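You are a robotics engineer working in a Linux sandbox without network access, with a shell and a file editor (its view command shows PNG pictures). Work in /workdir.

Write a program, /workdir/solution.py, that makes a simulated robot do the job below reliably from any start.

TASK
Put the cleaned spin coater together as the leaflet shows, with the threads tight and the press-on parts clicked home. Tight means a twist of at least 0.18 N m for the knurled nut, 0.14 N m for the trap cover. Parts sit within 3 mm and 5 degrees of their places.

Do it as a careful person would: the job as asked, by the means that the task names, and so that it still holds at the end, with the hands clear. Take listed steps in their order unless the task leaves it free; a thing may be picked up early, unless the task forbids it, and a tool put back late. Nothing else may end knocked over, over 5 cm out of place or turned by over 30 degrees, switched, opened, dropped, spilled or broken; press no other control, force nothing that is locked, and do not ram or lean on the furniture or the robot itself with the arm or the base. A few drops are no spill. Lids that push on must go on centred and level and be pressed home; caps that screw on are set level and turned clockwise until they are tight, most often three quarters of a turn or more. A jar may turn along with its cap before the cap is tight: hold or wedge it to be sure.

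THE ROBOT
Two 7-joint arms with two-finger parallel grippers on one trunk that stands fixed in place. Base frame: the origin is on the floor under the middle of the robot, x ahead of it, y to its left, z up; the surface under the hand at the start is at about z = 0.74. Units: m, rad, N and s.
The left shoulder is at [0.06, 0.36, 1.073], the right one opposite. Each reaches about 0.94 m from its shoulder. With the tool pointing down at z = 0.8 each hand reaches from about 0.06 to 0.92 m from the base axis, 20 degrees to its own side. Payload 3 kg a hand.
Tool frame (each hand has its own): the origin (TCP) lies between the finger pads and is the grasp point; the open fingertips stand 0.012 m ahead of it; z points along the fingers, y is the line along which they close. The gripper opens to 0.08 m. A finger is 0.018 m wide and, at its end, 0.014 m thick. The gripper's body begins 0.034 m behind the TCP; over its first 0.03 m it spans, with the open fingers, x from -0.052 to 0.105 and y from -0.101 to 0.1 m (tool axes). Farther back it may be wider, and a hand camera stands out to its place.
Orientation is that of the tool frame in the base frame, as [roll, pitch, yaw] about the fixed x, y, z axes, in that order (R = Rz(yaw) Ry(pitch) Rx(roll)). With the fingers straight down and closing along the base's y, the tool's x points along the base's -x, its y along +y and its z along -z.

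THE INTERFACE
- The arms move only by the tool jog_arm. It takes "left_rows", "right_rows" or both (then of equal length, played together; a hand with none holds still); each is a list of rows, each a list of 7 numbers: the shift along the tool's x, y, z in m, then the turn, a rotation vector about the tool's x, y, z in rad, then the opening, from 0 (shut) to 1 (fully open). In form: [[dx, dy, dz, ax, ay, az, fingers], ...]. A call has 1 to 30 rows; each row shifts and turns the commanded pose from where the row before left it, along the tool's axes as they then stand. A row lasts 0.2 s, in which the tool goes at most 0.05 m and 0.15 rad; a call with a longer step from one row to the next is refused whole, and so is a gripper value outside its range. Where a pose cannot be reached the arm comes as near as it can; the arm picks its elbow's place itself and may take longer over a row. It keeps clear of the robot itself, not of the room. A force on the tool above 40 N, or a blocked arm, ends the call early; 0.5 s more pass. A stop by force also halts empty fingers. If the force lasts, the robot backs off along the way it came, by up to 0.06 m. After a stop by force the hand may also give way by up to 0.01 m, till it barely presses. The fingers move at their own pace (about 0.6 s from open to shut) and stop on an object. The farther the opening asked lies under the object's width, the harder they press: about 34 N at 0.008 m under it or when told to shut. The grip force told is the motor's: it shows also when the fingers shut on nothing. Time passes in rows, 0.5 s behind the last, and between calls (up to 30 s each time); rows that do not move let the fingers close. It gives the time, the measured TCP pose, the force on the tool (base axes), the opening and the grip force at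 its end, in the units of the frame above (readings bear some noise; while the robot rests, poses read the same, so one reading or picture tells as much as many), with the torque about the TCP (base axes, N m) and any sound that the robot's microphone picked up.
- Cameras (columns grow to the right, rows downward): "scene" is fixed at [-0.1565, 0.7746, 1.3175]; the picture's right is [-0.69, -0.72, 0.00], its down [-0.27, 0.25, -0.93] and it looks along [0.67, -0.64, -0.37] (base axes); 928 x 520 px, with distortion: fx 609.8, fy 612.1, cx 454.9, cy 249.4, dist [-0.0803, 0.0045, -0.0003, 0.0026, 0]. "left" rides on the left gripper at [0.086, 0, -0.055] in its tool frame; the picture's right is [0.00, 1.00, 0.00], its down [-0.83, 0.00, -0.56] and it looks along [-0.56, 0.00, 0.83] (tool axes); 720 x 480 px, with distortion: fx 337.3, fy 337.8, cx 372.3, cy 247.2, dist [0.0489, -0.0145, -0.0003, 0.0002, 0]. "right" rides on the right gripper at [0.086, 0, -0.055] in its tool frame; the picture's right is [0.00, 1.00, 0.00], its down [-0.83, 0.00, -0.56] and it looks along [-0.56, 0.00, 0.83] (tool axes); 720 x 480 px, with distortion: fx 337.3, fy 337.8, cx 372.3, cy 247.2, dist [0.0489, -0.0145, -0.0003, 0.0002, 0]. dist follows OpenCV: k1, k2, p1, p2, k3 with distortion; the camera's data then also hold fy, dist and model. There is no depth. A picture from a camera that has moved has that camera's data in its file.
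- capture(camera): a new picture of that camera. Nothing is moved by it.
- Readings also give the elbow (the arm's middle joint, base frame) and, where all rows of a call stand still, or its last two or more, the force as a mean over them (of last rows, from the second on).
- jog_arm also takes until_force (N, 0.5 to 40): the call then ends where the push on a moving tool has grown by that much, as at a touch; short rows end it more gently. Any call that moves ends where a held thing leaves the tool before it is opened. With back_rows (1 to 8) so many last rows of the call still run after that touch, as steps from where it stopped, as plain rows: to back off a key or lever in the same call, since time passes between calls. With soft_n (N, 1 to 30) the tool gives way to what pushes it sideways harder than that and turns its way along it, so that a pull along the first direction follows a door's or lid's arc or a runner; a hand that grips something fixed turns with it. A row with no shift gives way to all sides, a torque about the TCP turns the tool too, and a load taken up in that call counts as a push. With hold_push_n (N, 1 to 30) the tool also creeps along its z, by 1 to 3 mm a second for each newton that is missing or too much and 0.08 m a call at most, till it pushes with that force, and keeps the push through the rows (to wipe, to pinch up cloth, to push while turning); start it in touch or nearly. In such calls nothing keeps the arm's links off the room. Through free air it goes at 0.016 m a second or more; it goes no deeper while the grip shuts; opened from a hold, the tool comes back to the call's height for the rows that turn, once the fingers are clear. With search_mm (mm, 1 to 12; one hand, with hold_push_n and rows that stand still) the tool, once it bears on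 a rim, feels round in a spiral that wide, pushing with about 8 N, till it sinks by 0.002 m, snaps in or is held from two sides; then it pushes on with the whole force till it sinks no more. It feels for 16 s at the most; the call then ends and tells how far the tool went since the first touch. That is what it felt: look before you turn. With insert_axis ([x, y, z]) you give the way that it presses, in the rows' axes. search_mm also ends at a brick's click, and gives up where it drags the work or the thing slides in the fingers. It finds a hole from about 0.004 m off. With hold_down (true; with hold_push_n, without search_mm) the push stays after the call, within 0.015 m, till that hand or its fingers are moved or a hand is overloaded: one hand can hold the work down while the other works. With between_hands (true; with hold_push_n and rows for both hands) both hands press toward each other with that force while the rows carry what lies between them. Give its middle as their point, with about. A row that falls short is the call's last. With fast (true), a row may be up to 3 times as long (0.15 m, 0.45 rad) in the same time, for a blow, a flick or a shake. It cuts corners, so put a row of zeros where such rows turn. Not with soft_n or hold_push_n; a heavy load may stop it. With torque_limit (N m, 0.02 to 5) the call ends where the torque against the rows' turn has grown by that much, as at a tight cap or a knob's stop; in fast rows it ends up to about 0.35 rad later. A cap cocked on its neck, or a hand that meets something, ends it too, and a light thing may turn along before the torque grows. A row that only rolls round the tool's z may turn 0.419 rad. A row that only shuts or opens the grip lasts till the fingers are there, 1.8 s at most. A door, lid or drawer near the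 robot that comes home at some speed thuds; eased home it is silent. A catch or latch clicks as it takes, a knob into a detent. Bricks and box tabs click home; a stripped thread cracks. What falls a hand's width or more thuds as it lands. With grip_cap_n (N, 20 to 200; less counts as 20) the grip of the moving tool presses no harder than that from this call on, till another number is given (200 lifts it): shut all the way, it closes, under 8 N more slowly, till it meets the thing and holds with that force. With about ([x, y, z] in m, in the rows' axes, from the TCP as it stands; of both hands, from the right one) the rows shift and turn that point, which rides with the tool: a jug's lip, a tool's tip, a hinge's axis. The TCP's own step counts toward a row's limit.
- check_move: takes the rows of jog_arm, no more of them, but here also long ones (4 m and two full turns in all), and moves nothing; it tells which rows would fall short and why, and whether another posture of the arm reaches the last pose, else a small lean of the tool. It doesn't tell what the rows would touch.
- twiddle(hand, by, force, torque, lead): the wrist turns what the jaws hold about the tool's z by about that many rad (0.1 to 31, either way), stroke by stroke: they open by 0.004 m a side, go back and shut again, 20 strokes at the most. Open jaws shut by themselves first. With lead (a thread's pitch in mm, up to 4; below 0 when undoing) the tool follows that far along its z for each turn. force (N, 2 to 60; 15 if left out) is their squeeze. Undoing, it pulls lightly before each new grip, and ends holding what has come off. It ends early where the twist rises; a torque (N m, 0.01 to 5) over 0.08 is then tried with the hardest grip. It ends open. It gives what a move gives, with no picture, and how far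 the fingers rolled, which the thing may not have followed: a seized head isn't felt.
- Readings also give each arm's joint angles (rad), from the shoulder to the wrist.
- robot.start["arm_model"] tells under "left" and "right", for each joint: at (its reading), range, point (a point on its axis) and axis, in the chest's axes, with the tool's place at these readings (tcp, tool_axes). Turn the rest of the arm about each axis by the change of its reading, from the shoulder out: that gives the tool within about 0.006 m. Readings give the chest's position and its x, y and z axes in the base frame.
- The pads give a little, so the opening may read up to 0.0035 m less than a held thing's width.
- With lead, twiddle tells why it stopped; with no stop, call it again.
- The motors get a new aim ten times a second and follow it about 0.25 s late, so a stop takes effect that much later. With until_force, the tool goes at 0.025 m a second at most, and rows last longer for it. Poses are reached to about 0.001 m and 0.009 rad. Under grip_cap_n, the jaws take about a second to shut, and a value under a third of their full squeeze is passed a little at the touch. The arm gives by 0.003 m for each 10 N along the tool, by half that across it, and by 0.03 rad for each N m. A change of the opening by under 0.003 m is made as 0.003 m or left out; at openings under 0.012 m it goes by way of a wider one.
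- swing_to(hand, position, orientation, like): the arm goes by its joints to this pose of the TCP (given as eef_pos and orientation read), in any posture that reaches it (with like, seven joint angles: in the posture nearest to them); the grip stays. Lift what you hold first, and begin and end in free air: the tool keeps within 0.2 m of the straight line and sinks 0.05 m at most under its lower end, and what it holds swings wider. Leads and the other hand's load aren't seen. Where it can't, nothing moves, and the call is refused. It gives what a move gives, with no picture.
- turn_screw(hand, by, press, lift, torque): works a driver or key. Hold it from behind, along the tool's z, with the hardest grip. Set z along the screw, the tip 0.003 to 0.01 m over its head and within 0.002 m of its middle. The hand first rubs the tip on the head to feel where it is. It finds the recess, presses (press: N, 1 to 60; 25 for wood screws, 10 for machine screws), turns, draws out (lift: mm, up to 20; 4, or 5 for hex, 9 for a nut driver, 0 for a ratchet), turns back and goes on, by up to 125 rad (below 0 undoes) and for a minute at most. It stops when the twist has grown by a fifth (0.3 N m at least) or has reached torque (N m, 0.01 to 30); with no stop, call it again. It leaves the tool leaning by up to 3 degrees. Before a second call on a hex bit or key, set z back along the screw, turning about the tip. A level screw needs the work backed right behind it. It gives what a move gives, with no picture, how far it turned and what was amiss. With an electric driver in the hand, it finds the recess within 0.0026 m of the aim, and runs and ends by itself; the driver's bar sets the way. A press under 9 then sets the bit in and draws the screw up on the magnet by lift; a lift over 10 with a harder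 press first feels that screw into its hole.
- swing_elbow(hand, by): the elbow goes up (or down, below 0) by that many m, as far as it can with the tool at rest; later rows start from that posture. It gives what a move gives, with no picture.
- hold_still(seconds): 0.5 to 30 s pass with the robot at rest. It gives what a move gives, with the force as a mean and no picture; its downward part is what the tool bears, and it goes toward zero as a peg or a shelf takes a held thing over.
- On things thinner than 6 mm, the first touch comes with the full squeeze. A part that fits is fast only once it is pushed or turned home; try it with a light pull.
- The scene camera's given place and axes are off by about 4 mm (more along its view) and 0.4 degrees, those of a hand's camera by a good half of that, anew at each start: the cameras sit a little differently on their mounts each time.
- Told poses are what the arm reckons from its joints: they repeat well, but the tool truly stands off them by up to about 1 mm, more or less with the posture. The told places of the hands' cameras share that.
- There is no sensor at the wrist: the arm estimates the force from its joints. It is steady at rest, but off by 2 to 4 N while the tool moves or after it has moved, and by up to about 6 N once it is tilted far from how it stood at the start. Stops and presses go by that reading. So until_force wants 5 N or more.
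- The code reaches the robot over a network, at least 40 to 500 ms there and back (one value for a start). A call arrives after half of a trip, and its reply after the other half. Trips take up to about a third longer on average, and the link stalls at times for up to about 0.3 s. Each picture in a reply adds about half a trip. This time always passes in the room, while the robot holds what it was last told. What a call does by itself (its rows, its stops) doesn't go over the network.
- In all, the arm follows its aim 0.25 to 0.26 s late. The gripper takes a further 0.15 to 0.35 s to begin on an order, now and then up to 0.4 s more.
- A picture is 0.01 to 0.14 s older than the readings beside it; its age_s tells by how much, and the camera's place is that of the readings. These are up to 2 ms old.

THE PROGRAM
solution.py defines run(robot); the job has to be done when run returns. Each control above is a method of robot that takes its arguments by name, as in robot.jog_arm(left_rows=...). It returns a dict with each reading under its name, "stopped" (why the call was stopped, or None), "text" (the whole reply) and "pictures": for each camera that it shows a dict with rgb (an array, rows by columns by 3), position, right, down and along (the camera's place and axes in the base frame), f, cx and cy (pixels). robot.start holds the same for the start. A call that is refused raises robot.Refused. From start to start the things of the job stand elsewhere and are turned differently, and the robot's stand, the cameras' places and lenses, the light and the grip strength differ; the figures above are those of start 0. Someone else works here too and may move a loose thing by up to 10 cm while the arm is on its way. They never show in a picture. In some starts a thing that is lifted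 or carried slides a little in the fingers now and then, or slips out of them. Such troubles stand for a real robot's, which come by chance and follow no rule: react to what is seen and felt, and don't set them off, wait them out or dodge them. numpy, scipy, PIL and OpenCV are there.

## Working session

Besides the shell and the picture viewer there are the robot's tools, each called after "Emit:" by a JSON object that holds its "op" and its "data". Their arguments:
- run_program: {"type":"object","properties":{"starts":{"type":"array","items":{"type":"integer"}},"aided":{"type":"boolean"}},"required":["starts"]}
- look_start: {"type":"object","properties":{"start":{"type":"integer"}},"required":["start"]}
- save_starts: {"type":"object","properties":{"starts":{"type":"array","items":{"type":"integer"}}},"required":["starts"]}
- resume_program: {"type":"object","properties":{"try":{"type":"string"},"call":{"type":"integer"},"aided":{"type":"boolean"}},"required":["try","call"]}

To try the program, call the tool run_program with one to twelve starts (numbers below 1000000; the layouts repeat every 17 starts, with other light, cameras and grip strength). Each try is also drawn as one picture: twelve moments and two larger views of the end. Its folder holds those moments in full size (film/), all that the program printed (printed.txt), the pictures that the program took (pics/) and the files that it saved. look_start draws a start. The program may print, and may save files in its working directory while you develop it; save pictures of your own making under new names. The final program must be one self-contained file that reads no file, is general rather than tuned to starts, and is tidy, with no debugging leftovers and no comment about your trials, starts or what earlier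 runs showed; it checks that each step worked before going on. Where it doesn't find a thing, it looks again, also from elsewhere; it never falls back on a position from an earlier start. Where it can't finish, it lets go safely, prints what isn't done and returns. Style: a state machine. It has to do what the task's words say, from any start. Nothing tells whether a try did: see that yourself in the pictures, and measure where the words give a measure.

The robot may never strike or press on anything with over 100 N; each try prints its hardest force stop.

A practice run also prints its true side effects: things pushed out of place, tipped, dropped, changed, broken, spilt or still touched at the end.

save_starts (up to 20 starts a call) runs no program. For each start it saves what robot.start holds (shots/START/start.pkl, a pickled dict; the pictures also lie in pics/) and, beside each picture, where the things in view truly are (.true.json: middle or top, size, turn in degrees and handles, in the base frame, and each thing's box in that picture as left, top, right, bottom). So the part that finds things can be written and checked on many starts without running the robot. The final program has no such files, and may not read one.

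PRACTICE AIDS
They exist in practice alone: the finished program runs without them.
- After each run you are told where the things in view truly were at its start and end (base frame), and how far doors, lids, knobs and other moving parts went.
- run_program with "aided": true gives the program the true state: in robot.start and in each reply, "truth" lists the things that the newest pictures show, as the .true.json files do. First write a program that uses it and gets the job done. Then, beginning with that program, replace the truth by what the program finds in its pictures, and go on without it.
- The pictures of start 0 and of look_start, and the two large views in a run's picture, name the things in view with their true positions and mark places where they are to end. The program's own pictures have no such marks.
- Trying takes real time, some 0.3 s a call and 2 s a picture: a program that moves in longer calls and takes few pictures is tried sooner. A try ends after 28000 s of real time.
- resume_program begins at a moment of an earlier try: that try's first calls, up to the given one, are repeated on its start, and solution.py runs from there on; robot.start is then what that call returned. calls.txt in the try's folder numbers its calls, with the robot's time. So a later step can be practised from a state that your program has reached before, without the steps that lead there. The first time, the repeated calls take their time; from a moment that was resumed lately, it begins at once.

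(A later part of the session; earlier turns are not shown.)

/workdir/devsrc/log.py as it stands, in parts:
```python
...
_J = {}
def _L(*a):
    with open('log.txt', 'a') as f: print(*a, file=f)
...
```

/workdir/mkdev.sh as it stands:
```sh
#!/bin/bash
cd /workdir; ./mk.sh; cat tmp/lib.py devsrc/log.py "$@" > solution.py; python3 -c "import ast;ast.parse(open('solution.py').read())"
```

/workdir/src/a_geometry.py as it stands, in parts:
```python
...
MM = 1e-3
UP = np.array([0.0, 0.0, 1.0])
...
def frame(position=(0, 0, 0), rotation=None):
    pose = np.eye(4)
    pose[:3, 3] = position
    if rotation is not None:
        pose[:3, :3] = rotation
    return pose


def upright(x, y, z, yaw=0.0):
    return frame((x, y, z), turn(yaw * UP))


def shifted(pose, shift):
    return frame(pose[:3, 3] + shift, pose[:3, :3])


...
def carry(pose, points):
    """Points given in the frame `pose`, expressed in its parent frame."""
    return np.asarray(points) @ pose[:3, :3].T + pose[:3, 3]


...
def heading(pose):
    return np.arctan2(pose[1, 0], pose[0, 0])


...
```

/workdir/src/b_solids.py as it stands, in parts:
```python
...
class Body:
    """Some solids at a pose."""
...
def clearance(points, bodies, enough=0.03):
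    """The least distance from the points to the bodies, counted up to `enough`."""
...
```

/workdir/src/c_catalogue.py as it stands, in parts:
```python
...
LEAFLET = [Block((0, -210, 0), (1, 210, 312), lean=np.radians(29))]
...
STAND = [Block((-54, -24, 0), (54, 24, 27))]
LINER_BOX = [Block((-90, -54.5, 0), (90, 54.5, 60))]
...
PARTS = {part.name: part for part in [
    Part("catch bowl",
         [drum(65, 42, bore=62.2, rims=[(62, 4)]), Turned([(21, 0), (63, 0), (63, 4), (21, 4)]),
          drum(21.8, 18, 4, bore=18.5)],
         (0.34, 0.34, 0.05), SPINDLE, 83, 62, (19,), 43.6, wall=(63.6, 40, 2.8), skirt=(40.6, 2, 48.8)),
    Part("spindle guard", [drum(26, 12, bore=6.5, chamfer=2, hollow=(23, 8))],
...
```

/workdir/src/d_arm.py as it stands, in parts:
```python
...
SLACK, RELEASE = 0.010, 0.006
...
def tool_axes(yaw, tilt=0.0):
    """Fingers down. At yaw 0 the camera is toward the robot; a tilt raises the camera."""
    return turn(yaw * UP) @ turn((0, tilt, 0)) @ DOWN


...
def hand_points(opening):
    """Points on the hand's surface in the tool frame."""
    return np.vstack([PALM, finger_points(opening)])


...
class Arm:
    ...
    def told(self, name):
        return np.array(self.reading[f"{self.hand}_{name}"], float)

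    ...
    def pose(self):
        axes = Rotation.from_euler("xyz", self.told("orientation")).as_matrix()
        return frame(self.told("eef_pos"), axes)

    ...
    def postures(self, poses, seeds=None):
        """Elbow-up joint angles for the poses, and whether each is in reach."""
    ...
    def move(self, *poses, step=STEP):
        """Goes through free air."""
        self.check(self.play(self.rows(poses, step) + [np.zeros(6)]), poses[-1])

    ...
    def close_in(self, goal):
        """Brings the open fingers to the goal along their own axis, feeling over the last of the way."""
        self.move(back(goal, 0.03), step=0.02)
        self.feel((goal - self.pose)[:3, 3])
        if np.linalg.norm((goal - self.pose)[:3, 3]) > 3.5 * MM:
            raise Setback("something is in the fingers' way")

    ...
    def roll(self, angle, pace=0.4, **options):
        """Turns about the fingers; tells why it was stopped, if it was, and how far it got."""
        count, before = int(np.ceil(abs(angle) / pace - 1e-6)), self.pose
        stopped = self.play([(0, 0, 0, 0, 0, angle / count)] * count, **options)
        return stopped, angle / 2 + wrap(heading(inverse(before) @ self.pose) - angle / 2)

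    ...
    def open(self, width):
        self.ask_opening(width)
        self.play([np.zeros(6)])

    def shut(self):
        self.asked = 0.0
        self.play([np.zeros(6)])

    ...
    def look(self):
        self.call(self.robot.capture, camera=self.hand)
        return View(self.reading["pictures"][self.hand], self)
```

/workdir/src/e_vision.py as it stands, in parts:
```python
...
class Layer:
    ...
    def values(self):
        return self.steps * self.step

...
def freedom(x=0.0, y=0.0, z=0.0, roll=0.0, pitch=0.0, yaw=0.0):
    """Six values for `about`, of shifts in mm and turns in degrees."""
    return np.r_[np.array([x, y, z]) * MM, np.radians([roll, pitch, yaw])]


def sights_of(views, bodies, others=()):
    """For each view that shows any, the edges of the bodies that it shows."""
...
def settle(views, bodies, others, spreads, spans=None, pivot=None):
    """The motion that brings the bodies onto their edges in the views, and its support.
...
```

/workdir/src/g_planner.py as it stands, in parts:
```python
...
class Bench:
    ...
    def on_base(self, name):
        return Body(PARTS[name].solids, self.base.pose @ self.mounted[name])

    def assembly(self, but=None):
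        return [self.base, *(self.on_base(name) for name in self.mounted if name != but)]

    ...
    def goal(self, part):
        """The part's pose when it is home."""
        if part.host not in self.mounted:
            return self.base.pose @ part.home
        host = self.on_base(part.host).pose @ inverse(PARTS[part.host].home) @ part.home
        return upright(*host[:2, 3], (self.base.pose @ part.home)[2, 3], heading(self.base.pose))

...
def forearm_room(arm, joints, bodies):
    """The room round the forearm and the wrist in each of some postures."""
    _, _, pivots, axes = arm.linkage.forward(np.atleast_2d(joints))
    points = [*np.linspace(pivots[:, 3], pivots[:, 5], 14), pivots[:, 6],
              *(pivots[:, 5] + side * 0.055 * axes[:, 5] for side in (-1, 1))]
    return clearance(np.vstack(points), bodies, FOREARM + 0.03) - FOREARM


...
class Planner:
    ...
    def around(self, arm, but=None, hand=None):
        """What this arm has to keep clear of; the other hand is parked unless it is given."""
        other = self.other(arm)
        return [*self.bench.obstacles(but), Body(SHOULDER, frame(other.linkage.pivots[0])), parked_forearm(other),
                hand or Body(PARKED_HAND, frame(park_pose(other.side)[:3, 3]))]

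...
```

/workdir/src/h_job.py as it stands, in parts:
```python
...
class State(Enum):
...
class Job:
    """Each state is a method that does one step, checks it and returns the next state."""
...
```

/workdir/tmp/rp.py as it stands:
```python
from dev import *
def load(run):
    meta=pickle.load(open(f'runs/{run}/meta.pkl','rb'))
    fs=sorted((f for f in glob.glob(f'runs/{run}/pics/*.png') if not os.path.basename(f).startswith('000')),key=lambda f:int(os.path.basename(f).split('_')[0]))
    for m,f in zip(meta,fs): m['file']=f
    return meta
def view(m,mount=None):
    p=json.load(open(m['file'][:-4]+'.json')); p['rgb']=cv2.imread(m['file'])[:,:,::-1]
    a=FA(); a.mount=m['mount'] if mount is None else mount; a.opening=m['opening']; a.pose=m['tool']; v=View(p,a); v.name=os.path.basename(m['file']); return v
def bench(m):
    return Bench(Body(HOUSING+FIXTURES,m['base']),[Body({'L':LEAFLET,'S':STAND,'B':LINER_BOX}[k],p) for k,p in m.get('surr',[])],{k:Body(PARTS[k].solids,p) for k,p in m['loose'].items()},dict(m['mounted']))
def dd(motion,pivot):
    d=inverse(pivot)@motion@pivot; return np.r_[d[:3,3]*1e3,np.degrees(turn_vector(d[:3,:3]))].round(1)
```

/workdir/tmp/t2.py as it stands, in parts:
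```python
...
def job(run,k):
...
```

Emit:
{"op": "resume_program", "data": {"try": "032_start145", "call": 869, "aided": true}}

```text
start 145: the program ran to its end; ended at 1825 s after 186 calls; force stops 0; side effects: none; picture: runs/038_start145/film.png
truly, at the start (base frame, m): coater base middle [0.578, 0.143, 0.842], turned -87.0 degrees; catch bowl middle [0.555, 0.381, 0.761], turned -90.0 degrees; spindle guard middle [0.377, 0.192, 0.746], turned -5.0 degrees; fragment adapter middle [0.688, -0.367, 0.745], turned -125.0 degrees; splash ring middle [0.781, 0.348, 0.759], turned -104.0 degrees; coater lid middle [0.594, 0.547, 0.753], turned -77.0 degrees; post sleeve middle [0.449, -0.076, 0.769], turned -3.0 degrees; dispense arm middle [0.422, 0.325, 0.748], turned 62.0 degrees; syringe filter middle [0.774, -0.287, 0.762], turned -78.0 degrees; bronze element middle [0.376, -0.32, 0.752], turned 34.0 degrees; waste jar middle [0.531, -0.07, 0.765], turned -52.0 degrees; medium chuck middle [0.425, 0.022, 0.751], turned -135.0 degrees; small chuck middle [0.506, -0.352, 0.751], turned -126.0 degrees; large chuck middle [0.481, -0.173, 0.751], turned 30.0 degrees; knurled nut middle [0.626, -0.189, 0.748], turned -175.0 degrees; resist syringe middle [0.669, -0.209, 0.751], turned 87.0 degrees
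truly, at the end (base frame, m): coater base middle [0.578, 0.143, 0.842], turned -87.0 degrees; catch bowl middle [0.576, 0.201, 0.824], turned -3.0 degrees; splash ring middle [0.576, 0.201, 0.857], turned -100.0 degrees; coater lid middle [0.576, 0.2, 0.884], turned -114.0 degrees; post sleeve middle [0.58, 0.095, 0.882], turned 60.0 degrees; dispense arm middle [0.58, 0.148, 0.919], turned -90.0 degrees; syringe filter middle [0.774, -0.287, 0.762], turned -78.0 degrees; waste jar middle [0.571, 0.032, 0.828], turned -50.0 degrees; medium chuck middle [0.642, 0.098, 0.814], turned -45.0 degrees; small chuck middle [0.52, 0.093, 0.814], turned -103.0 degrees; knurled nut middle [0.58, 0.096, 0.935], turned 138.0 degrees; resist syringe middle [0.725, -0.209, 0.751], turned -179.0 degrees; syringe head middle [0.678, -0.047, 0.751], turned 13.0 degrees; trap cover middle [0.641, 0.036, 0.824], turned 1.0 degrees; vent cap middle [0.571, 0.032, 0.853], turned -173.0 degrees; speed knob middle [0.517, 0.03, 0.814], turned 14.0 degrees
 0.27 | 0.30 0.22 | 0.10 0.09 | twist 0.20 0.13
cw 148/-88 -> 148/-88 turned 7 stop 0 op 26.1 gf 31 | 0.19 0.24 | 0.19 0.04 | 0.03 0.03 | twist 0.16 0.01
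cw 148/-88 -> 148/-88 turned 7 stop 0 op 26.1 gf 31 | 0.01 0.05 | 0.22 0.08 | 0.04 0.04 | twist 0.18 0.04
cw 148/-88 -> 147/-88 turned 6 stop 0 op 26.4 gf 31 | 0.09 0.15 | 0.15 0.10 | -0.01 -0.01 | twist 0.16 0.11
cw 147/-88 -> 147/-88 turned 7 stop 0 op 26.1 gf 31 | -0.02 0.17 | 0.33 0.25 | -0.05 -0.04 | twist 0.38 0.29
cw 147/-88 -> 147/-88 turned 6 stop 0 op 26.1 gf 31 | 0.01 0.13 | 0.23 0.13 | 0.09 0.08 | twist 0.14 0.05
cw 147/-88 -> 147/-88 turned 6 stop 0 op 26.4 gf 31 | -0.07 0.05 | 0.12 -0.01 | 0.07 0.07 | twist 0.05 -0.08
lim 147/-88 -> 144/-89 turned 29 stop 1 op 25.4 gf 31 | -0.01 0.07 | -0.02 0.20 | -0.03 -0.02 | twist 0.01 0.22
lim 144/-89 -> 144/-89 turned 28 stop 1 op 25.1 gf 31 | 0.07 0.08 | 0.04 0.05 | -0.04 -0.03 | twist 0.08 0.08
lim 144/-89 -> 143/-89 turned 30 stop 1 op 25.4 gf 31 | 0.09 0.05 | 0.10 0.23 | 0.04 0.04 | twist 0.06 0.19
lim 143/-89 -> 143/-89 turned 39 stop 0 op 26.1 gf 31 | 0.21 0.29 | 0.27 0.18 | -0.02 -0.02 | twist 0.29 0.20
lim 143/-89 -> 142/-89 turned 32 stop 1 op 25.4 gf 31 | 0.06 0.13 | 0.18 0.22 | -0.01 -0.02 | twist 0.19 0.24
short 142/-89 -> 142/-89 turned 14 stop 0 op 26.1 gf 31 | 0.08 0.13 | 0.14 0.02 | 0.00 -0.01 | twist 0.14 0.03
short 142/-89 -> 142/-89 turned 13 stop 0 op 26.1 gf 31 | 0.07 -0.02 | 0.14 0.03 | -0.05 -0.04 | twist 0.19 0.07
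short 142/-89 -> 142/-89 turned 14 stop 0 op 26.1 gf 31 | -0.04 0.07 | 0.22 0.09 | -0.01 -0.01 | twist 0.23 0.10
short 142/-89 -> 141/-90 turned 14 stop 0 op 26.1 gf 30 | -0.06 -0.02 | 0.34 0.21 | 0.20 0.21 | twist 0.14 0.00
short 141/-90 -> 141/-90 turned 14 stop 0 op 26.4 gf 31 | 0.03 -0.03 | 0.28 0.10 | 0.13 0.13 | twist 0.15 -0.03
long 141/-90 -> 140/-90 turned 86 stop 0 op 26.1 gf 31 | 0.02 0.01 | 0.33 0.21 | -0.01 0.00 | twist 0.34 0.21
long 140/-90 -> 140/-90 turned 86 stop 0 op 26.1 gf 31 | 0.22 0.06 | 0.25 0.05 | 0.10 0.09 | twist 0.15 -0.04
long 140/-90 -> 139/-90 turned 86 stop 0 op 26.1 gf 31 | 0.10 0.21 | 0.11 0.16 | 0.22 0.23 | twist -0.11 -0.07
short 139/-90 -> 139/-90 turned 14 stop 0 op 26.1 gf 31 | 0.05 0.21 | 0.23 0.06 | 0.05 0.05 | twist 0.18 0.01
short 139/-90 -> 139/-90 turned 14 stop 0 op 26.1 gf 31 | -0.04 0.16 | 0.20 0.04 | 0.00 -0.01 | twist 0.20 0.05
short 139/-90 -> 138/-90 turned 13 stop 0 op 26.1 gf 31 | 0.02 0.17 | 0.45 0.37 | -0.01 0.00 | twist 0.46 0.37
The spin coater is put together.
```

```bash
cd /workdir; head -24 runs/038*/printed.txt | cut -c1-900
```

```text
start 145/-88
air -0.090 -0.100 -0.090 -0.080 -0.080
air 0.040 0.040 0.040 0.050 0.030
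air 0.120 0.140 0.130 0.130 0.140
air -0.080 -0.080 -0.080 -0.080 -0.070
clock: 1557.3
left_eef_pos: [0.5802, 0.0962, 0.9877]
left_orientation: [3.142, 0.002, -2.046]
left_ft_force: [1.2, 1.4, 1.0]
left_mean force: [1.28, 1.13, 1.08]
left_torque: [0.03, 0.36, -0.07]
left_opening: 0.0363
left_gripper_force: 0.2
left_joint angles: [0.44, 0.195, 0.031, 2.042, -0.01, 0.906, 1.573]
left_elbow: [0.188, 0.297, 1.3669]
right_eef_pos: [0.3401, -0.5798, 1.0806]
right_orientation: [-3.138, -0.004, -3.14]
right_ft_force: [-1.3, 2.4, -0.6]
right_mean force: [-1.31, 2.3, -0.57]
right_torque: [-0.22, -0.1, 0.05]
right_opening: 0.0799
right_gripper_force: 0.1
right_joint angles: [-0.668, -0.611, 0.005, 2.628, -0.003, 1.126, -0.665]
right_elbow: [-0.0289, -0.2889, 1.3788]
```

```bash
cd /workdir; grep "^c\|^lim" runs/038*/printed.txt | cut -c1-200; grep -n "torque_limit\|^SCREW" runs/032_start1{36,39,40,42,45,46,48,51}/log.txt | awk -F: '{print $1}' | uniq -c; for r in 36 39 40 42 46 48 51; do echo == $r; grep "torque_limit\|^SCREW" runs/032_start1$r/log.txt | sed 's/F \[.*\] Mz/Mz/; s/(.*commanded pose is n*//; s/play {.torque_limit.: //' | awk '/^SCREW/{print;next} $NF<1.5{print}'; done
```

```text
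clock: 1557.3
chest position: [-0.0001, 0.0, 1.0729]
chest axes: [[1.0, 0.0, 0.0], [0.0, 1.0, 0.0], [0.0, 0.0, 1.0]]
ccw 145/-88 -> 147/-88 turned -13 stop 0 op 25.1 gf 31 | 0.12 0.19 | -0.22 -0.07 | 0.08 0.08 | twist -0.30 -0.15
ccw 147/-88 -> 148/-88 turned -13 stop 0 op 25.1 gf 31 | -0.09 -0.10 | -0.17 0.04 | 0.04 0.05 | twist -0.21 -0.01
ccw 148/-88 -> 148/-88 turned -14 stop 0 op 25.1 gf 31 | 0.18 0.18 | -0.04 0.15 | 0.17 0.17 | twist -0.21 -0.02
cw 148/-88 -> 148/-88 turned 7 stop 0 op 26.1 gf 31 | 0.12 0.20 | 0.28 0.23 | 0.09 0.09 | twist 0.19 0.14
cw 148/-88 -> 148/-88 turned 6 stop 0 op 26.4 gf 32 | 0.20 0.27 | 0.30 0.22 | 0.10 0.09 | twist 0.20 0.13
cw 148/-88 -> 148/-88 turned 7 stop 0 op 26.1 gf 31 | 0.19 0.24 | 0.19 0.04 | 0.03 0.03 | twist 0.16 0.01
cw 148/-88 -> 148/-88 turned 7 stop 0 op 26.1 gf 31 | 0.01 0.05 | 0.22 0.08 | 0.04 0.04 | twist 0.18 0.04
cw 148/-88 -> 147/-88 turned 6 stop 0 op 26.4 gf 31 | 0.09 0.15 | 0.15 0.10 | -0.01 -0.01 | twist 0.16 0.11
cw 147/-88 -> 147/-88 turned 7 stop 0 op 26.1 gf 31 | -0.02 0.17 | 0.33 0.25 | -0.05 -0.04 | twist 0.38 0.29
cw 147/-88 -> 147/-88 turned 6 stop 0 op 26.1 gf 31 | 0.01 0.13 | 0.23 0.13 | 0.09 0.08 | twist 0.14 0.05
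cw 147/-88 -> 147/-88 turned 6 stop 0 op 26.4 gf 31 | -0.07 0.05 | 0.12 -0.01 | 0.07 0.07 | twist 0.05 -0.08
lim 147/-88 -> 144/-89 turned 29 stop 1 op 25.4 gf 31 | -0.01 0.07 | -0.02 0.20 | -0.03 -0.02 | twist 0.01 0.22
lim 144/-89 -> 144/-89 turned 28 stop 1 op 25.1 gf 31 | 0.07 0.08 | 0.04 0.05 | -0.04 -0.03 | twist 0.08 0.08
lim 144/-89 -> 143/-89 turned 30 stop 1 op 25.4 gf 31 | 0.09 0.05 | 0.10 0.23 | 0.04 0.04 | twist 0.06 0.19
lim 143/-89 -> 143/-89 turned 39 stop 0 op 26.1 gf 31 | 0.21 0.29 | 0.27 0.18 | -0.02 -0.02 | twist 0.29 0.20
lim 143/-89 -> 142/-89 turned 32 stop 1 op 25.4 gf 31 | 0.06 0.13 | 0.18 0.22 | -0.01 -0.02 | twist 0.19 0.24
    159 runs/032_start136/log.txt
    129 runs/032_start139/log.txt
     23 runs/032_start140/log.txt
     24 runs/032_start142/log.txt
     25 runs/032_start145/log.txt
     24 runs/032_start146/log.txt
     87 runs/032_start148/log.txt
    111 runs/032_start151/log.txt
== 36
SCREW trap cover t=539 call=400 pic=88
    0.4} 17  Mz -0.28 op 35.4  row 8  0.3
    0.4} 12  Mz -0.22 op 35.4  row 7  -0.1
SCREW knurled nut t=1400 call=945 pic=196
    0.4} 5  Mz -0.05 op 25.2   1.2
    0.4} 5  Mz -0.09 op 26.0   0.9
    0.4} 5  Mz -0.08 op 25.5   0.7
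    0.4} 5  Mz -0.16 op 25.2   0.4
    0.4} 5  Mz 0.08 op 26.0   0.2
    0.4} 5  Mz -0.09 op 26.0  row 3  -0.1
    0.4} 5  Mz -0.13 op 25.2  row 3  -0.2
== 39
SCREW trap cover t=2092 call=1389 pic=322
    0.4} 14  Mz 0.22 op 36.3   0.7
    0.4} 12  Mz -0.14 op 35.8  row 2  -0.1
    0.4} 12  Mz -0.15 op 36.0  row 3  -0.1
SCREW knurled nut t=2833 call=1913 pic=409
    0.4} 7  Mz 0.16 op 26.1   1.4
    0.4} 7  Mz 0.29 op 25.3   1.0
    0.4} 7  Mz -0.05 op 25.3   0.6
    0.4} 7  Mz 0.13 op 25.3   0.2
    0.4} 7  Mz 0.10 op 25.6   -0.2
    0.4} 7  Mz 0.11 op 26.0  row 3  -0.6
    0.4} 7  Mz 0.21 op 25.6   -0.6
    0.4} 7  Mz 0.07 op 25.8   -1.0
    0.4} 7  Mz 0.37 op 25.8  row 2  -1.4
== 40
SCREW trap cover t=590 call=411 pic=88
    0.4} 16  Mz -0.26 op 35.6  row 12 0.3
    0.4} 12  Mz -0.34 op 36.2  row 3  -0.3
SCREW knurled nut t=902 call=608 pic=115
    0.4} 20  Mz 0.00 op 26.3  row 13 0.5
== 42
SCREW trap cover t=732 call=512 pic=114
    0.4} 16  Mz -0.15 op 35.7  row 11  0.2
    0.4} 12  Mz -0.09 op 36.5  row 3  -0.3
SCREW knurled nut t=1065 call=734 pic=144
    0.4} 15  Mz 0.15 op 25.5  row 15  0.2
    0.4} 12  Mz 0.11 op 25.5  row 5  -0.7
== 46
SCREW trap cover t=576 call=398 pic=90
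    0.4} 17  Mz -0.20 op 36.1  row 3  0.3
    0.4} 14  Mz -0.07 op 36.1  row 3  0.1
SCREW knurled nut t=860 call=579 pic=116
    0.4} 15  Mz 0.09 op 25.5  row 10  0.2
    0.4} 12  Mz -0.28 op 26.3  row 3  -0.3
== 48
SCREW trap cover t=755 call=420 pic=89
    0.4} 17  Mz 0.02 op 35.1  row 6  0.3
    0.4} 12  Mz 0.03 op 35.4  row 7  -0.0
SCREW knurled nut t=1118 call=609 pic=115
    0.4} 9  Mz 0.07 op 26.3   1.1
    0.4} 9  Mz -0.04 op 26.0   0.6
    0.4} 9  Mz 0.04 op 25.3  row 9  0.0
    0.4} 9  Mz -0.08 op 26.0  row 3  -0.5
== 51
SCREW trap cover t=814 call=522 pic=116
    0.4} 15  Mz -0.17 op 35.5  row 5  0.2
    0.4} 12  Mz -0.24 op 35.8  row 3  -0.0
SCREW knurled nut t=1116 call=708 pic=142
    0.4} 7  Mz 0.03 op 26.2   1.4
    0.4} 7  Mz 0.01 op 25.3   1.0
    0.4} 7  Mz 0.08 op 26.3   0.7
    0.4} 7  Mz 0.12 op 25.7   0.3
    0.4} 7  Mz 0.02 op 25.8  row 5  -0.1
    0.4} 7  Mz -0.19 op 25.3  row 5  -0.4
```

```bash
cd /workdir; cat > devsrc/x8.py <<'E'

def _choose(self):
    _J['j'] = self; _J['state'] = 'x'
    arm = self.arm; part = PARTS['knurled nut']; self.steps = []
    def tr():
        t = arm.reading['truth']; t = t['things'] if isinstance(t, dict) else t
        return '/'.join('%.0f' % x['yaw'] for n in ('knurled nut', 'dispense arm') for x in t if x['name'] == n)
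    M = lambda: arm.told('torque')[2]
    W = part.width * MM + SLACK
    arm.look(); _L('X start', tr())
    tool = shifted(arm.pose, -0.045 * UP); arm.close_in(tool)
    def stroke(tag, phase, angle, pace, **o):
        arm.move(tool @ upright(0, 0, 0, phase)); arm.shut(); y = tr(); o0 = arm.opening
        st, turned = arm.roll(angle, pace, **o); a = M(); op = arm.opening
        arm.open(W); c = M()
        _L('X', tag, y, '-> %s turned %.0f stop %d op %.1f>%.1f twist %.2f' % (tr(), np.degrees(turned), bool(st), o0 * 1e3, op * 1e3, a - c), arm.heard)
    for phase in (0, .21, .42):
        stroke('ccw', phase, -.8, .06)
        for k in range(6): stroke('slow', phase, .26, .06, torque_limit=.4)
        for k in range(5): stroke('fast', phase, .26, .4)
    for k in range(4): stroke('longfast', 0, 1.2, .4)
    return State.DONE
Job.choose = _choose
E
python3 tmp/res.py 032_start145 'CHOOSE knurled nut t=1528' 0 3 devsrc/x8.py
```

```text
CHOOSE knurled nut t=1528 call=869 pic=174
```

Emit:
{"op": "resume_program", "data": {"try": "032_start145", "call": 869, "aided": true}}

```text
start 145: the program ran to its end; ended at 1776 s after 163 calls; force stops 0; side effects: none; picture: runs/039_start145/film.png
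truly, at the start (base frame, m): coater base middle [0.578, 0.143, 0.842], turned -87.0 degrees; catch bowl middle [0.555, 0.381, 0.761], turned -90.0 degrees; spindle guard middle [0.377, 0.192, 0.746], turned -5.0 degrees; fragment adapter middle [0.688, -0.367, 0.745], turned -125.0 degrees; splash ring middle [0.781, 0.348, 0.759], turned -104.0 degrees; coater lid middle [0.594, 0.547, 0.753], turned -77.0 degrees; post sleeve middle [0.449, -0.076, 0.769], turned -3.0 degrees; dispense arm middle [0.422, 0.325, 0.748], turned 62.0 degrees; syringe filter middle [0.774, -0.287, 0.762], turned -78.0 degrees; bronze element middle [0.376, -0.32, 0.752], turned 34.0 degrees; waste jar middle [0.531, -0.07, 0.765], turned -52.0 degrees; medium chuck middle [0.425, 0.022, 0.751], turned -135.0 degrees; small chuck middle [0.506, -0.352, 0.751], turned -126.0 degrees; large chuck middle [0.481, -0.173, 0.751], turned 30.0 degrees; knurled nut middle [0.626, -0.189, 0.748], turned -175.0 degrees; resist syringe middle [0.669, -0.209, 0.751], turned 87.0 degrees
truly, at the end (base frame, m): coater base middle [0.577, 0.142, 0.842], turned -88.0 degrees; catch bowl middle [0.576, 0.2, 0.824], turned -4.0 degrees; splash ring middle [0.575, 0.201, 0.857], turned -100.0 degrees; coater lid middle [0.576, 0.2, 0.884], turned -114.0 degrees; post sleeve middle [0.579, 0.095, 0.882], turned 60.0 degrees; dispense arm middle [0.579, 0.148, 0.919], turned -90.0 degrees; syringe filter middle [0.774, -0.287, 0.762], turned -78.0 degrees; waste jar middle [0.57, 0.032, 0.828], turned -50.0 degrees; medium chuck middle [0.641, 0.098, 0.814], turned -45.0 degrees; small chuck middle [0.519, 0.093, 0.814], turned -103.0 degrees; knurled nut middle [0.579, 0.095, 0.935], turned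 141.0 degrees; resist syringe middle [0.725, -0.209, 0.751], turned -179.0 degrees; syringe head middle [0.678, -0.047, 0.751], turned 13.0 degrees; trap cover middle [0.64, 0.035, 0.824], turned 1.0 degrees; vent cap middle [0.57, 0.032, 0.853], turned -173.0 degrees; speed knob middle [0.516, 0.03, 0.814], turned 14.0 degrees
The spin coater is put together.
```

```bash
cd /workdir; grep "^X" runs/039*/log.txt
```

```text
X start 145/-88
X ccw 145/-88 -> 180/-88 turned -46 stop 0 op 25.7>25.1 twist 0.02 
X slow 179/-88 -> 165/-88 turned 15 stop 0 op 25.7>25.7 twist 0.04 
X slow 165/-88 -> 156/-88 turned 14 stop 0 op 25.7>25.1 twist 0.13 
X slow 156/-88 -> 155/-88 turned 14 stop 0 op 26.1>25.1 twist 0.29 
X slow 155/-88 -> 155/-88 turned 15 stop 0 op 26.1>25.1 twist 0.13 
X slow 155/-88 -> 155/-89 turned 14 stop 0 op 26.1>25.1 twist 0.10 
X slow 155/-89 -> 155/-89 turned 14 stop 0 op 26.1>25.1 twist 0.18 
X fast 155/-89 -> 155/-89 turned 15 stop 0 op 26.1>25.4 twist 0.01 
X fast 155/-89 -> 155/-89 turned 15 stop 0 op 26.1>25.4 twist -0.10 
X fast 155/-89 -> 155/-89 turned 14 stop 0 op 26.1>25.4 twist 0.07 
X fast 155/-89 -> 155/-89 turned 15 stop 0 op 26.4>25.4 twist -0.07 
X fast 155/-89 -> 155/-89 turned 15 stop 0 op 26.1>25.4 twist 0.13 
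X ccw 155/-89 -> -158/-88 turned -46 stop 0 op 25.4>25.4 twist -0.01 
X slow -158/-88 -> -173/-88 turned 15 stop 0 op 25.7>25.7 twist 0.03 
X slow -172/-88 -> 178/-88 turned 15 stop 0 op 25.7>25.1 twist 0.02 
X slow 178/-88 -> 164/-88 turned 15 stop 0 op 26.4>26.4 twist 0.06 
X slow 163/-88 -> 149/-89 turned 14 stop 1 op 25.4>25.4 twist 0.17 
X slow 149/-89 -> 146/-89 turned 14 stop 0 op 25.7>25.1 twist 0.39 
X slow 146/-89 -> 146/-89 turned 14 stop 0 op 26.1>25.1 twist 0.26 
X fast 146/-89 -> 145/-89 turned 14 stop 0 op 26.1>25.4 twist 0.30 
X fast 145/-89 -> 145/-89 turned 14 stop 0 op 26.1>25.4 twist 0.32 
X fast 145/-89 -> 145/-89 turned 14 stop 0 op 26.1>25.4 twist 0.26 
X fast 145/-89 -> 145/-89 turned 14 stop 0 op 26.1>25.4 twist 0.25 
X fast 145/-89 -> 145/-89 turned 15 stop 0 op 26.1>25.4 twist 0.13 
X ccw 145/-89 -> -170/-89 turned -46 stop 0 op 25.1>25.1 twist 0.01 
X slow -170/-89 -> 175/-89 turned 15 stop 0 op 25.7>25.7 twist 0.03 
X slow 176/-89 -> 166/-89 turned 15 stop 0 op 25.7>25.1 twist 0.06 
X slow 166/-89 -> 155/-89 turned 15 stop 0 op 26.1>26.1 twist 0.11 
X slow 155/-89 -> 148/-89 turned 8 stop 1 op 25.7>25.7 twist 0.04 
X slow 148/-89 -> 144/-89 turned 4 stop 1 op 25.1>25.1 twist -0.09 
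X slow 144/-89 -> 144/-89 turned 4 stop 1 op 25.4>25.1 twist -0.06 
X fast 144/-89 -> 143/-89 turned 14 stop 0 op 25.4>26.1 twist 0.29 
X fast 143/-89 -> 143/-90 turned 14 stop 0 op 25.4>26.1 twist 0.31 
X fast 143/-90 -> 143/-90 turned 14 stop 0 op 25.4>26.1 twist 0.39 
X fast 143/-90 -> 143/-90 turned 14 stop 0 op 25.4>26.1 twist 0.18 
X fast 143/-90 -> 142/-90 turned 15 stop 0 op 25.4>26.1 twist 0.26 
X longfast 142/-90 -> 142/-90 turned 68 stop 0 op 25.7>25.7 twist 0.31 
X longfast 142/-90 -> 142/-90 turned 69 stop 0 op 25.7>25.7 twist 0.06 
X longfast 142/-90 -> 142/-90 turned 68 stop 0 op 25.7>25.4 twist 0.29 
X longfast 142/-90 -> 141/-90 turned 69 stop 0 op 25.7>25.4 twist 0.05 
```

```bash
cd /workdir; cat tmp/t2.py; grep -n "strokes" src/*.py; grep -n "def hand_room" -A14 src/g_planner.py;  grep -n "def drawing_near" -A75 src/g_planner.py; grep -h "^SCREW knurled" runs/032*/log.txt
```

```text
from rp import *
import p1,sys
def job(run,k):
    M=load(run); m=M[k-1]; b,arms,pl=p1.setup(3); j=p1.setup.job; nb=bench(m)
    b.base,b.surroundings,b.loose,b.mounted=nb.base,nb.surroundings,nb.loose,nb.mounted
    j.steps=[p for p in j.steps if p.name not in b.mounted]
    for a in arms:
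        P=m['tool'] if a.hand==m['hand'] else park_pose(a.side); (q,),_=a.postures([P])
        a.reading.update({a.hand+'_eef_pos':P[:3,3],a.hand+'_orientation':roll_pitch_yaw(P),a.hand+'_joint angles':q,a.hand+'_opening':m['opening'] if a.hand==m['hand'] else .08})
        if a.hand==m['hand']: j.arm=a
    return j,M
if __name__=='__main__':
    j,M=job('022_start71',220); pl=j.planner; arm=j.arm; part=PARTS['speed knob']; hold=inverse(arm.pose)@j.bench.loose[part.name].pose
    w=pl.placing(arm,part,hold,part.width*MM,j.bench.target(part)); print(w.room,w.posture,w.poses[:,:3,3],pl.overreach(j.steps))
    for h in (0,.01,.03,.06,.09):
        print(h,arm.postures([shifted(w.poses[-1],h*UP)],[w.posture]))
    j,M=job('022_start36',243); pl=j.planner; part=PARTS['syringe head']; body=j.bench.loose.get(part.name)
    if body is None: j,M=job('022_start36',243); print('no body'); body=Body(part.solids,[m for m in M if m['n']>242 and part.name in m['loose']][0]['loose'][part.name]); j.bench.loose[part.name]=body
    print(body.centre,np.degrees(angle_between(body.pose[:3,2],UP)),[np.degrees(angle_between(s[:3,2],UP)) for s in part.stances])
    print(len(toppled_holds(part,squared(body.pose),False)),len(list(pl.grasps(part,body))),pl.can_take(part,TIGHT),pl.can_take(part,SCANT))
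    for shift,shove,after in pl.slides()[1::2]: print(shift,after.overreach(j.steps),after.can_take(part,COMFORTABLE),bool(pl.shoving(shift,shove)))
src/g_planner.py:574:    def strokes(self, arm, part, goal):
src/h_job.py:459:        offers = [(*strokes, arm) for arm in self.arms
src/h_job.py:460:                  if (strokes := self.planner.strokes(arm, part, bench.goal(part)))]
200:def hand_room(hand, lowest, passed, bodies):
201-    """The room round the hand at its lowest pose, above that, and at other poses that it passes."""
202-    room = clearance(carry(lowest, hand), bodies, AMPLE)
203-    if room > SCANT:
204-        rising = [shifted(lowest, height * MM * UP) for height in (6, 20, 40, 60)]
205-        room = clearance(spread([*rising, *passed], hand), bodies, min(room + 2 * MM, AMPLE))
206-    if room > SCANT:
207-        above = [shifted(pose, height * UP) for pose in passed[-2:] for height in (0.04, 0.09, 0.15)]
208-        room = clearance(spread(above, hand[::3]), bodies, room) if above else room
209-    return room
210-
211-
212-def forearm_room(arm, joints, bodies):
213-    """The room round the forearm and the wrist in each of some postures."""
214-    _, _, pivots, axes = arm.linkage.forward(np.atleast_2d(joints))
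535:    def drawing_near(self, parts):
536-        """A push that brings the places of these parts nearer, if they are too far off."""
537-        now = self.overreach(parts)
538-        slides = self.slides(np.arange(0.02, 0.21, 0.02)) if now else []
539-        for shift, shove, after in sorted(slides, key=lambda slide: slide[2].overreach(parts)):
540-            if after.overreach(parts) <= max(now - 0.02, 0) and (way := self.shoving(shift, shove)):
541-                return way
542-        return None
543-
544-    def making_room(self, part, parts):
545-        """A push that frees a part which the base hems in."""
546-        for shift, shove, after in self.slides((0.04, 0.07, 0.1, 0.14)):
547-            if after.overreach(parts) <= self.overreach(parts) and after.can_move(part, COMFORTABLE):
548-                if way := self.shoving(shift, shove):
549-                    return way
550-        return None
551-
552-    # ---- Looking, turning and travelling
553-
554-    def lookouts(self, arm, point):
555-        """Poses and postures at the point, or as near as the arm gets, that look down all round."""
556-        shoulder = arm.linkage.pivots[0, :2]
557-        way = point[:2] - shoulder
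558-        spot = (*(shoulder + unit(way) * min(np.linalg.norm(way), 0.72)), point[2])
559-        poses = [frame(spot, tool_axes(np.arctan2(way[1], way[0]) + arm.side * roll))
560-                 for roll in (-2.7, -1.6, -0.5, 0.6, 1.6)]
561-        bodies, hand = self.around(arm), hand_points(FULL_OPENING)
562-        return [(pose, joints) for pose, joints, reached in zip(poses, *arm.postures(poses)) if reached
563-                and min(clearance(carry(pose, hand), bodies), forearm_room(arm, joints, bodies)) > 0.015]
564-
565-    def viewpoints(self, spot, tallest):
566-        """An arm, and its lookouts as low over something that tall at the spot as it finds enough of them."""
567-        arms = sorted(self.arms, key=lambda arm: np.linalg.norm(spot - arm.linkage.pivots[0]))
568-        heights = np.maximum((0.1, 0.14, 0.2, 0.27, HIGH - spot[2]), tallest + 0.03)
569-        for height, arm in itertools.product(heights, arms):
570-            if len(lookouts := self.lookouts(arm, spot + height * UP)) > 2:
571-                break
572-        return arm, lookouts
573-
574-    def strokes(self, arm, part, goal):
575-        """The longest free turn of the upright tool round a threaded part: first pose, posture, angle."""
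576-        bodies, hand = self.around(arm, part.name), hand_points(part.width * MM + SLACK)
577-        pace = np.radians(7.5)
578-        tool = goal @ frame(part.grips[0] * MM * UP, DOWN)
579-        (middle,), _ = arm.postures([tool])
580-        rolls = np.arange(arm.linkage.low[6] + 0.1, arm.linkage.high[6] - 0.1, pace)
581-        sense = np.sign(arm.linkage.axes[6] @ arm.linkage.tool[:3, 2])
582-        rolls = rolls[::int(sense)]
583-        tools = [tool @ upright(0, 0, 0, sense * (roll - middle[6])) for roll in rolls]
584-        joints, reached = arm.postures(tools, [(*middle[:6], roll) for roll in rolls])
585-        longest, run = [], []
586-        for index, pose in enumerate(tools):
587-            free = reached[index] and min(hand_room(hand, pose, [], bodies),
588-                                          forearm_room(arm, joints[index], bodies)) > 5 * MM
589-            run = run + [index] if free else []
590-            longest = max(longest, run, key=len)
591-        return (tools[longest[0]], joints[longest[0]], pace * (len(longest) - 1)) if longest else None
592-
593-    def travel(self, arm, goal, posture=None, load=np.zeros((0, 3)), but=None):
594-        """Raises the tool no more than it takes to clear everything, swings over, and comes down."""
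595-        if posture is None:
596-            (posture,), _ = arm.postures([goal])
597-        other = self.other(arm)
598-        bodies = self.around(arm, but, hand_body(other.pose, other.opening)) if self.bench.base else []
599-        points, routes = np.vstack([hand_points(arm.opening)[::2], load]), []
600-        leaflet_known = any(body.solids is LEAFLET for body in self.bench.surroundings)
601-        lowest = min(arm.pose[2, 3], goal[2, 3]) if leaflet_known else HIGH
602-        for height in np.arange(lowest, HIGH + 0.19, 0.03):
603-            start, first, _ = lifted(arm, arm.pose, arm.told("joint angles"), height)
604-            end, last, reached = lifted(arm, goal, posture, height)
605-            joints = np.linspace(first, last, int(np.abs(last - first).max() / 0.05) + 2)
606-            slants = [np.linspace(low, high, 9)[1:] for low, high in ((arm.pose, start), (goal, end))
607-                      if np.linalg.norm((high - low)[:2, 3]) > MM]
608-            swept = spread(itertools.chain(arm.linkage.poses(joints), *slants), points)
609-            room = min(clearance(swept, bodies), forearm_room(arm, joints, bodies), swept[:, 2].min() - TABLE)
610-            if reached:
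SCREW knurled nut t=1400 call=945 pic=196
SCREW knurled nut t=2833 call=1913 pic=409
SCREW knurled nut t=902 call=608 pic=115
SCREW knurled nut t=1065 call=734 pic=144
SCREW knurled nut t=1382 call=802 pic=173
SCREW knurled nut t=860 call=579 pic=116
SCREW knurled nut t=1118 call=609 pic=115
SCREW knurled nut t=1116 call=708 pic=142
```

```bash
cd /workdir; cat > tmp/s9.py <<'E'
from t2 import *
for run,k in (('032_start136',196),('032_start139',409),('032_start148',115),('032_start151',142)):
    j,M=job(run,k+1); pl=j.planner; part=PARTS['knurled nut']; goal=j.bench.goal(part); arm=j.arm
    bodies=pl.around(arm,part.name); hand=hand_points(part.width*MM+SLACK)
    names={id(LEAFLET):'L',id(STAND):'S',id(LINER_BOX):'B'}|{id(p.solids):p.name for p in PARTS.values()}
    print(run,arm.hand,goal[:3,3],[ (names.get(id(b.solids)),b.pose[:3,3],np.degrees(heading(b.pose))) for b in j.bench.surroundings if b.solids is LEAFLET])
    for tilt in (0,-20,20):
        out=[]
        for yaw in range(-180,180,15):
            P=frame(goal[:3,3]+15*MM*UP,tool_axes(np.radians(yaw),np.radians(tilt))); (q,),(ok,)=arm.postures([P])
            c=[clearance(carry(P,hand),[b],.1) for b in bodies]; i=np.argmin(c)
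            out.append('%d:%s%s%.0f/%.0f'%(yaw,'' if ok else 'X',names.get(id(bodies[i].solids),'?')[:2],c[i]*1e3,min(99,forearm_room(arm,q,bodies)*1e3)))
        print('  ',tilt,' '.join(out))
E
cd /workdir; time python3 tmp/s9.py
```

```text
032_start136 right [0.63 0.05 0.93] [('L', array([ 0.87, -0.19,  0.74]), np.float64(-2.478218065598921))]
   0 -180:di3/30 -165:di3/30 -150:di3/30 -135:Xdi3/30 -120:Xdi3/30 -105:Xdi3/30 -90:Xdi4/30 -75:Xdi3/30 -60:di3/30 -45:di3/30 -30:di3/30 -15:di3/30 0:di3/30 15:di3/30 30:di3/30 45:di3/30 60:di3/30 75:di3/30 90:di4/30 105:di3/30 120:di3/30 135:di3/30 150:di3/30 165:di3/30
   -20 -180:di0/30 -165:di0/30 -150:di0/30 -135:Xdi0/30 -120:Xdi0/30 -105:Xdi1/30 -90:Xdi3/30 -75:Xdi4/30 -60:Xdi1/30 -45:di0/30 -30:di0/30 -15:di0/30 0:di0/30 15:di0/30 30:di0/30 45:di1/30 60:di0/30 75:di3/30 90:di4/30 105:di2/30 120:di0/30 135:di2/30 150:di0/30 165:di0/30
   20 -180:di0/30 -165:di0/30 -150:di0/30 -135:di1/30 -120:Xdi0/30 -105:Xdi3/30 -90:Xdi4/30 -75:di2/30 -60:di0/30 -45:di2/30 -30:di0/30 -15:di0/30 0:di0/30 15:di0/30 30:di0/30 45:di0/30 60:di0/30 75:di1/30 90:di3/30 105:di4/30 120:di1/30 135:di0/30 150:di0/30 165:di0/30
032_start139 right [ 0.73 -0.28  0.93] [('L', array([0.43, 0.14, 0.74]), np.float64(-179.67845978999452))]
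   0 -180:di3/30 -165:Xdi3/30 -150:Xdi3/30 -135:Xdi3/30 -120:Xdi3/30 -105:Xdi3/30 -90:di3/30 -75:di3/30 -60:di3/30 -45:di3/30 -30:di3/30 -15:di5/30 0:di3/30 15:di3/30 30:di3/30 45:di3/30 60:di3/30 75:di3/30 90:di3/30 105:di3/30 120:di3/30 135:di3/30 150:di3/30 165:di5/30
   -20 -180:di3/30 -165:di0/30 -150:Xdi2/30 -135:Xdi0/30 -120:Xdi0/30 -105:Xdi0/30 -90:Xdi0/30 -75:di0/30 -60:di0/30 -45:di0/30 -30:di3/30 -15:di4/30 0:di2/30 15:di0/30 30:di0/30 45:di0/30 60:di0/30 75:di0/30 90:di0/30 105:di0/30 120:di2/30 135:di0/30 150:di2/30 165:di4/30
   20 -180:di2/30 -165:di0/30 -150:Xdi0/30 -135:Xdi0/30 -120:Xdi0/30 -105:di0/30 -90:di0/30 -75:di0/30 -60:di2/30 -45:di0/30 -30:di2/30 -15:di4/30 0:di3/30 15:di0/30 30:di2/30 45:di0/30 60:di0/30 75:di0/30 90:di0/30 105:di0/30 120:di0/30 135:di0/30 150:di3/30 165:di4/30
032_start148 left [0.48 0.07 0.93] [('L', array([ 0.83, -0.09,  0.74]), np.float64(-0.22217381187337643))]
   0 -180:di3/30 -165:di3/30 -150:di3/30 -135:di3/30 -120:di3/30 -105:di3/30 -90:di3/30 -75:di3/30 -60:di4/30 -45:di3/30 -30:di3/30 -15:di3/30 0:di3/30 15:di3/30 30:di3/30 45:di3/30 60:di3/30 75:Xdi3/30 90:Xdi3/30 105:Xdi3/30 120:Xdi4/30 135:Xdi3/30 150:di3/30 165:di3/30
   -20 -180:di1/30 -165:di1/30 -150:di1/30 -135:di1/30 -120:di1/30 -105:di1/30 -90:di1/30 -75:di4/30 -60:di4/30 -45:di2/30 -30:di1/30 -15:di1/30 0:di1/30 15:di1/30 30:di1/30 45:Xdi1/30 60:Xdi1/30 75:Xdi1/30 90:Xdi1/30 105:Xdi3/30 120:Xdi4/30 135:Xdi2/30 150:di1/30 165:di1/30
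   20 -180:di1/30 -165:di1/30 -150:di1/30 -135:di1/30 -120:di1/30 -105:di1/30 -90:di1/30 -75:di3/30 -60:di4/30 -45:di2/30 -30:di1/30 -15:di1/30 0:di1/30 15:di1/30 30:di1/30 45:di1/30 60:di1/30 75:di1/30 90:di1/30 105:Xdi4/30 120:Xdi4/30 135:Xdi2/30 150:di1/30 165:di1/30
032_start151 left [0.51 0.1  0.93] [('L', array([ 0.82, -0.21,  0.74]), np.float64(2.4209255540962236))]
   0 -180:di4/30 -165:di4/30 -150:di3/30 -135:di3/30 -120:di3/30 -105:di3/30 -90:di3/30 -75:di3/30 -60:di3/30 -45:di3/30 -30:di3/30 -15:di3/30 0:di4/30 15:di4/30 30:di3/30 45:di3/30 60:di3/30 75:Xdi3/30 90:Xdi3/30 105:Xdi3/30 120:Xdi3/30 135:Xdi3/30 150:di3/30 165:di3/30
   -20 -180:di4/30 -165:di3/30 -150:di1/30 -135:di1/30 -120:di0/30 -105:di0/30 -90:di0/30 -75:di0/30 -60:di0/30 -45:di0/30 -30:di0/30 -15:di2/30 0:di4/30 15:di3/30 30:di1/30 45:Xdi0/30 60:Xdi0/30 75:Xdi0/30 90:Xdi0/30 105:Xdi0/30 120:Xdi0/30 135:Xdi1/30 150:di0/30 165:di2/30
   20 -180:di4/30 -165:di3/30 -150:di1/30 -135:di0/30 -120:di0/30 -105:di0/30 -90:di0/30 -75:di0/30 -60:di0/30 -45:di1/30 -30:di0/30 -15:di2/30 0:di4/30 15:di3/30 30:di1/30 45:di1/30 60:di0/30 75:di0/30 90:di0/30 105:Xdi0/30 120:Xdi0/30 135:Xdi0/30 150:di0/30 165:di2/30
real	0m6.016s
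user	0m5.961s
sys	0m0.125s
```

```bash
cd /workdir; cat tmp/rp.py; sed -n 46,56p runs/036*/log.txt | cut -c1-200; grep -n "^def support" -A10 src/e_vision.py; ls runs/036*/pics | head -24
```

```text
from dev import *
def load(run):
    meta=pickle.load(open(f'runs/{run}/meta.pkl','rb'))
    fs=sorted((f for f in glob.glob(f'runs/{run}/pics/*.png') if not os.path.basename(f).startswith('000')),key=lambda f:int(os.path.basename(f).split('_')[0]))
    for m,f in zip(meta,fs): m['file']=f
    return meta
def view(m,mount=None):
    p=json.load(open(m['file'][:-4]+'.json')); p['rgb']=cv2.imread(m['file'])[:,:,::-1]
    a=FA(); a.mount=m['mount'] if mount is None else mount; a.opening=m['opening']; a.pose=m['tool']; v=View(p,a); v.name=os.path.basename(m['file']); return v
def bench(m):
    return Bench(Body(HOUSING+FIXTURES,m['base']),[Body({'L':LEAFLET,'S':STAND,'B':LINER_BOX}[k],p) for k,p in m.get('surr',[])],{k:Body(PARTS[k].solids,p) for k,p in m['loose'].items()},dict(m['mounted']))
def dd(motion,pivot):
    d=inverse(pivot)@motion@pivot; return np.r_[d[:3,3]*1e3,np.degrees(turn_vector(d[:3,:3]))].round(1)
BRING resist syringe t=1610 call=41 pic=8
    truth-held [ 0.4  0.1 -9.7] tilt 0
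    TRUE [(' arm', [0.579, 0.148, 0.919], -88.0, 0), ('lter', [0.578, 0.2, 0.925], -9.0, 1), (' nut', [0.58, 0.096, 0.935], 146.0, 0), ('inge', [0.602, 0.088, 1.027], 37.0, 0)]
    fit has_slid d [-0.   0.   0.1] deg [-0.  0. -0.] sup 0.44 n 150
    fit has_slid d [ 1.4 -0.  -0.1] deg [ 0. -0.  0.] sup 0.46 n 154
    fit has_slid d [ 1.5 -0.  -0.1] deg [-0. -0. -0.] sup 0.46 n 153
    fit has_slid d [-0.9 -0.  -4. ] deg [-0.   4.9  0. ] sup 0.57 n 130
    fit refit_base d [ 0.6 -1.6 -0. ] deg [0. 0. 0.] sup 0.11 n 9
  !!NOTE resist syringe bring the base does not show where it was
RECOVER resist syringe t=1618 call=45 pic=9
BRING resist syringe t=1619 call=46 pic=9
157:def support(sights, motion=np.eye(4)):
158-    """The share of the visible edges that the pictures bear out."""
159-    count = sum(len(sight.points) for sight in sights)
160-    return sum(sight.agreement(motion[None])[0] for sight in sights) / max(count, 30)
161-
162-
163-def fit(sights, motion, spreads, reaches=(2.5, 1.5, 1.25)):
164-    """Adjusts some values until the edges lie on those in the pictures.
165-
166-    motion(values, sight) moves the sight's edges; `spreads` tells how far each value may be
167-    expected to lie from zero.
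1007_left.json
1007_left.png
1010_left.json
1010_left.png
1013_left.json
1013_left.png
1017_left.json
1017_left.png
1020_left.json
1020_left.png
1024_left.json
1024_left.png
1027_left.json
1027_left.png
1031_left.json
1031_left.png
1034_left.json
1034_left.png
1042_right.json
1042_right.png
1045_right.json
1045_right.png
1048_right.json
1048_right.png
```

```bash
cd /workdir; cat > tmp/s10.py <<'E'
from rp import *
M=load('036_start145'); m=M[8]; print(m['file'],m['state'],m['tool'],m['hold']); v=view(m); b=bench(m); part=PARTS['resist syringe']
held=Body(part.solids,m['tool']@m['hold'])
host=b.on_base(part.host); others=[held,*b.assembly(part.host)]
print([len(s.points) for s in sights_of([v],[host],others)], settle([v],[host],others,freedom(2,2,0),freedom(4,4))[1])
import shutil; shutil.copy(m['file'],'tmp/o.png')
E
python3 tmp/s10.py; grep -n "def placing" -A40 src/g_planner.py
```

```text
runs/036_start145/pics/976_right.png bring [[ 0.02  0.74 -0.68  0.6 ]
 [ 0.    0.68  0.74  0.09]
 [ 1.   -0.02  0.01  1.06]
 [ 0.    0.    0.    1.  ]] [[ 0.01  0.01  1.   -0.06]
 [ 0.    1.   -0.01  0.  ]
 [-1.    0.    0.01  0.  ]
 [ 0.    0.    0.    1.  ]]
[] 0.0
311:    def placing(self, arm, part, hold, width, target):
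312-        """The best way to bring the part, which lies at `hold` in the tool, to the target.
313-
314-        The way's poses: home, over the target, drawn back from home, and with the target in view.
315-        """
316-        bodies, hand = self.around(arm, part.name), hand_points(width + RELEASE)
317-        load = Body(part.solids, hold).skin
318-
319-        def room_of(way):
320-            home, over, away, view = way
321-            between = shifted(over, (view - over)[:3, 3] / 2)
322-            room = hand_room(hand, home, [back(home, 0.02), over, between, away, view], bodies)
323-            if room > SCANT:
324-                room = min(room, clearance(spread([over, between, view], load), bodies) - 5 * MM)
325-            return min(room, carry(home, PALM)[:, 2].min() - TABLE)
326-
327-        ways = []
328-        for pose in target.poses:
329-            home = pose @ inverse(hold)
330-            over = shifted(home, (target.depth + OVER_MOUTH) * UP)
331-            if home[2, 2] > -0.6:
332-                aside = (0, 0.06 * arm.side * np.sign(home[2, 0]), -0.1)
333-            else:
334-                aside = (-min(np.abs(load[:, 0]).max(), 0.06), 0.035 * bool(part.offsets), 0)
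335-            ways.append((home, over, back(home, 0.045), over @ frame(aside) if target.final else over))
336-        return best_way(arm, ways, room_of, bodies) if home[2, :3] @ GAZE < -0.25 else None
337-
338-    def transfer(self, part, target, active):
339-        """The best hand and grasp to bring the part to the target."""
340-        body, best = self.bench.loose[part.name], None
341-        for cost, tools, hold, width in self.grasps(part, body, strict=target.final, rough=not target.final):
342-            if best and best.merit >= AMPLE - cost - 1.5 * MM:
343-                break
344-            for arm in self.arms:
345-                pick = self.picking(arm, part, tools, width)
346-                place = pick and self.placing(arm, part, hold, width, target)
347-                if place:
348-                    merit = pick.merit + place.merit - AMPLE - cost - 0.5 * MM * (arm is not active)
349-                    if not best or merit > best.merit:
350-                        best = Plan(merit, arm, pick, width, target)
351-        return best
```

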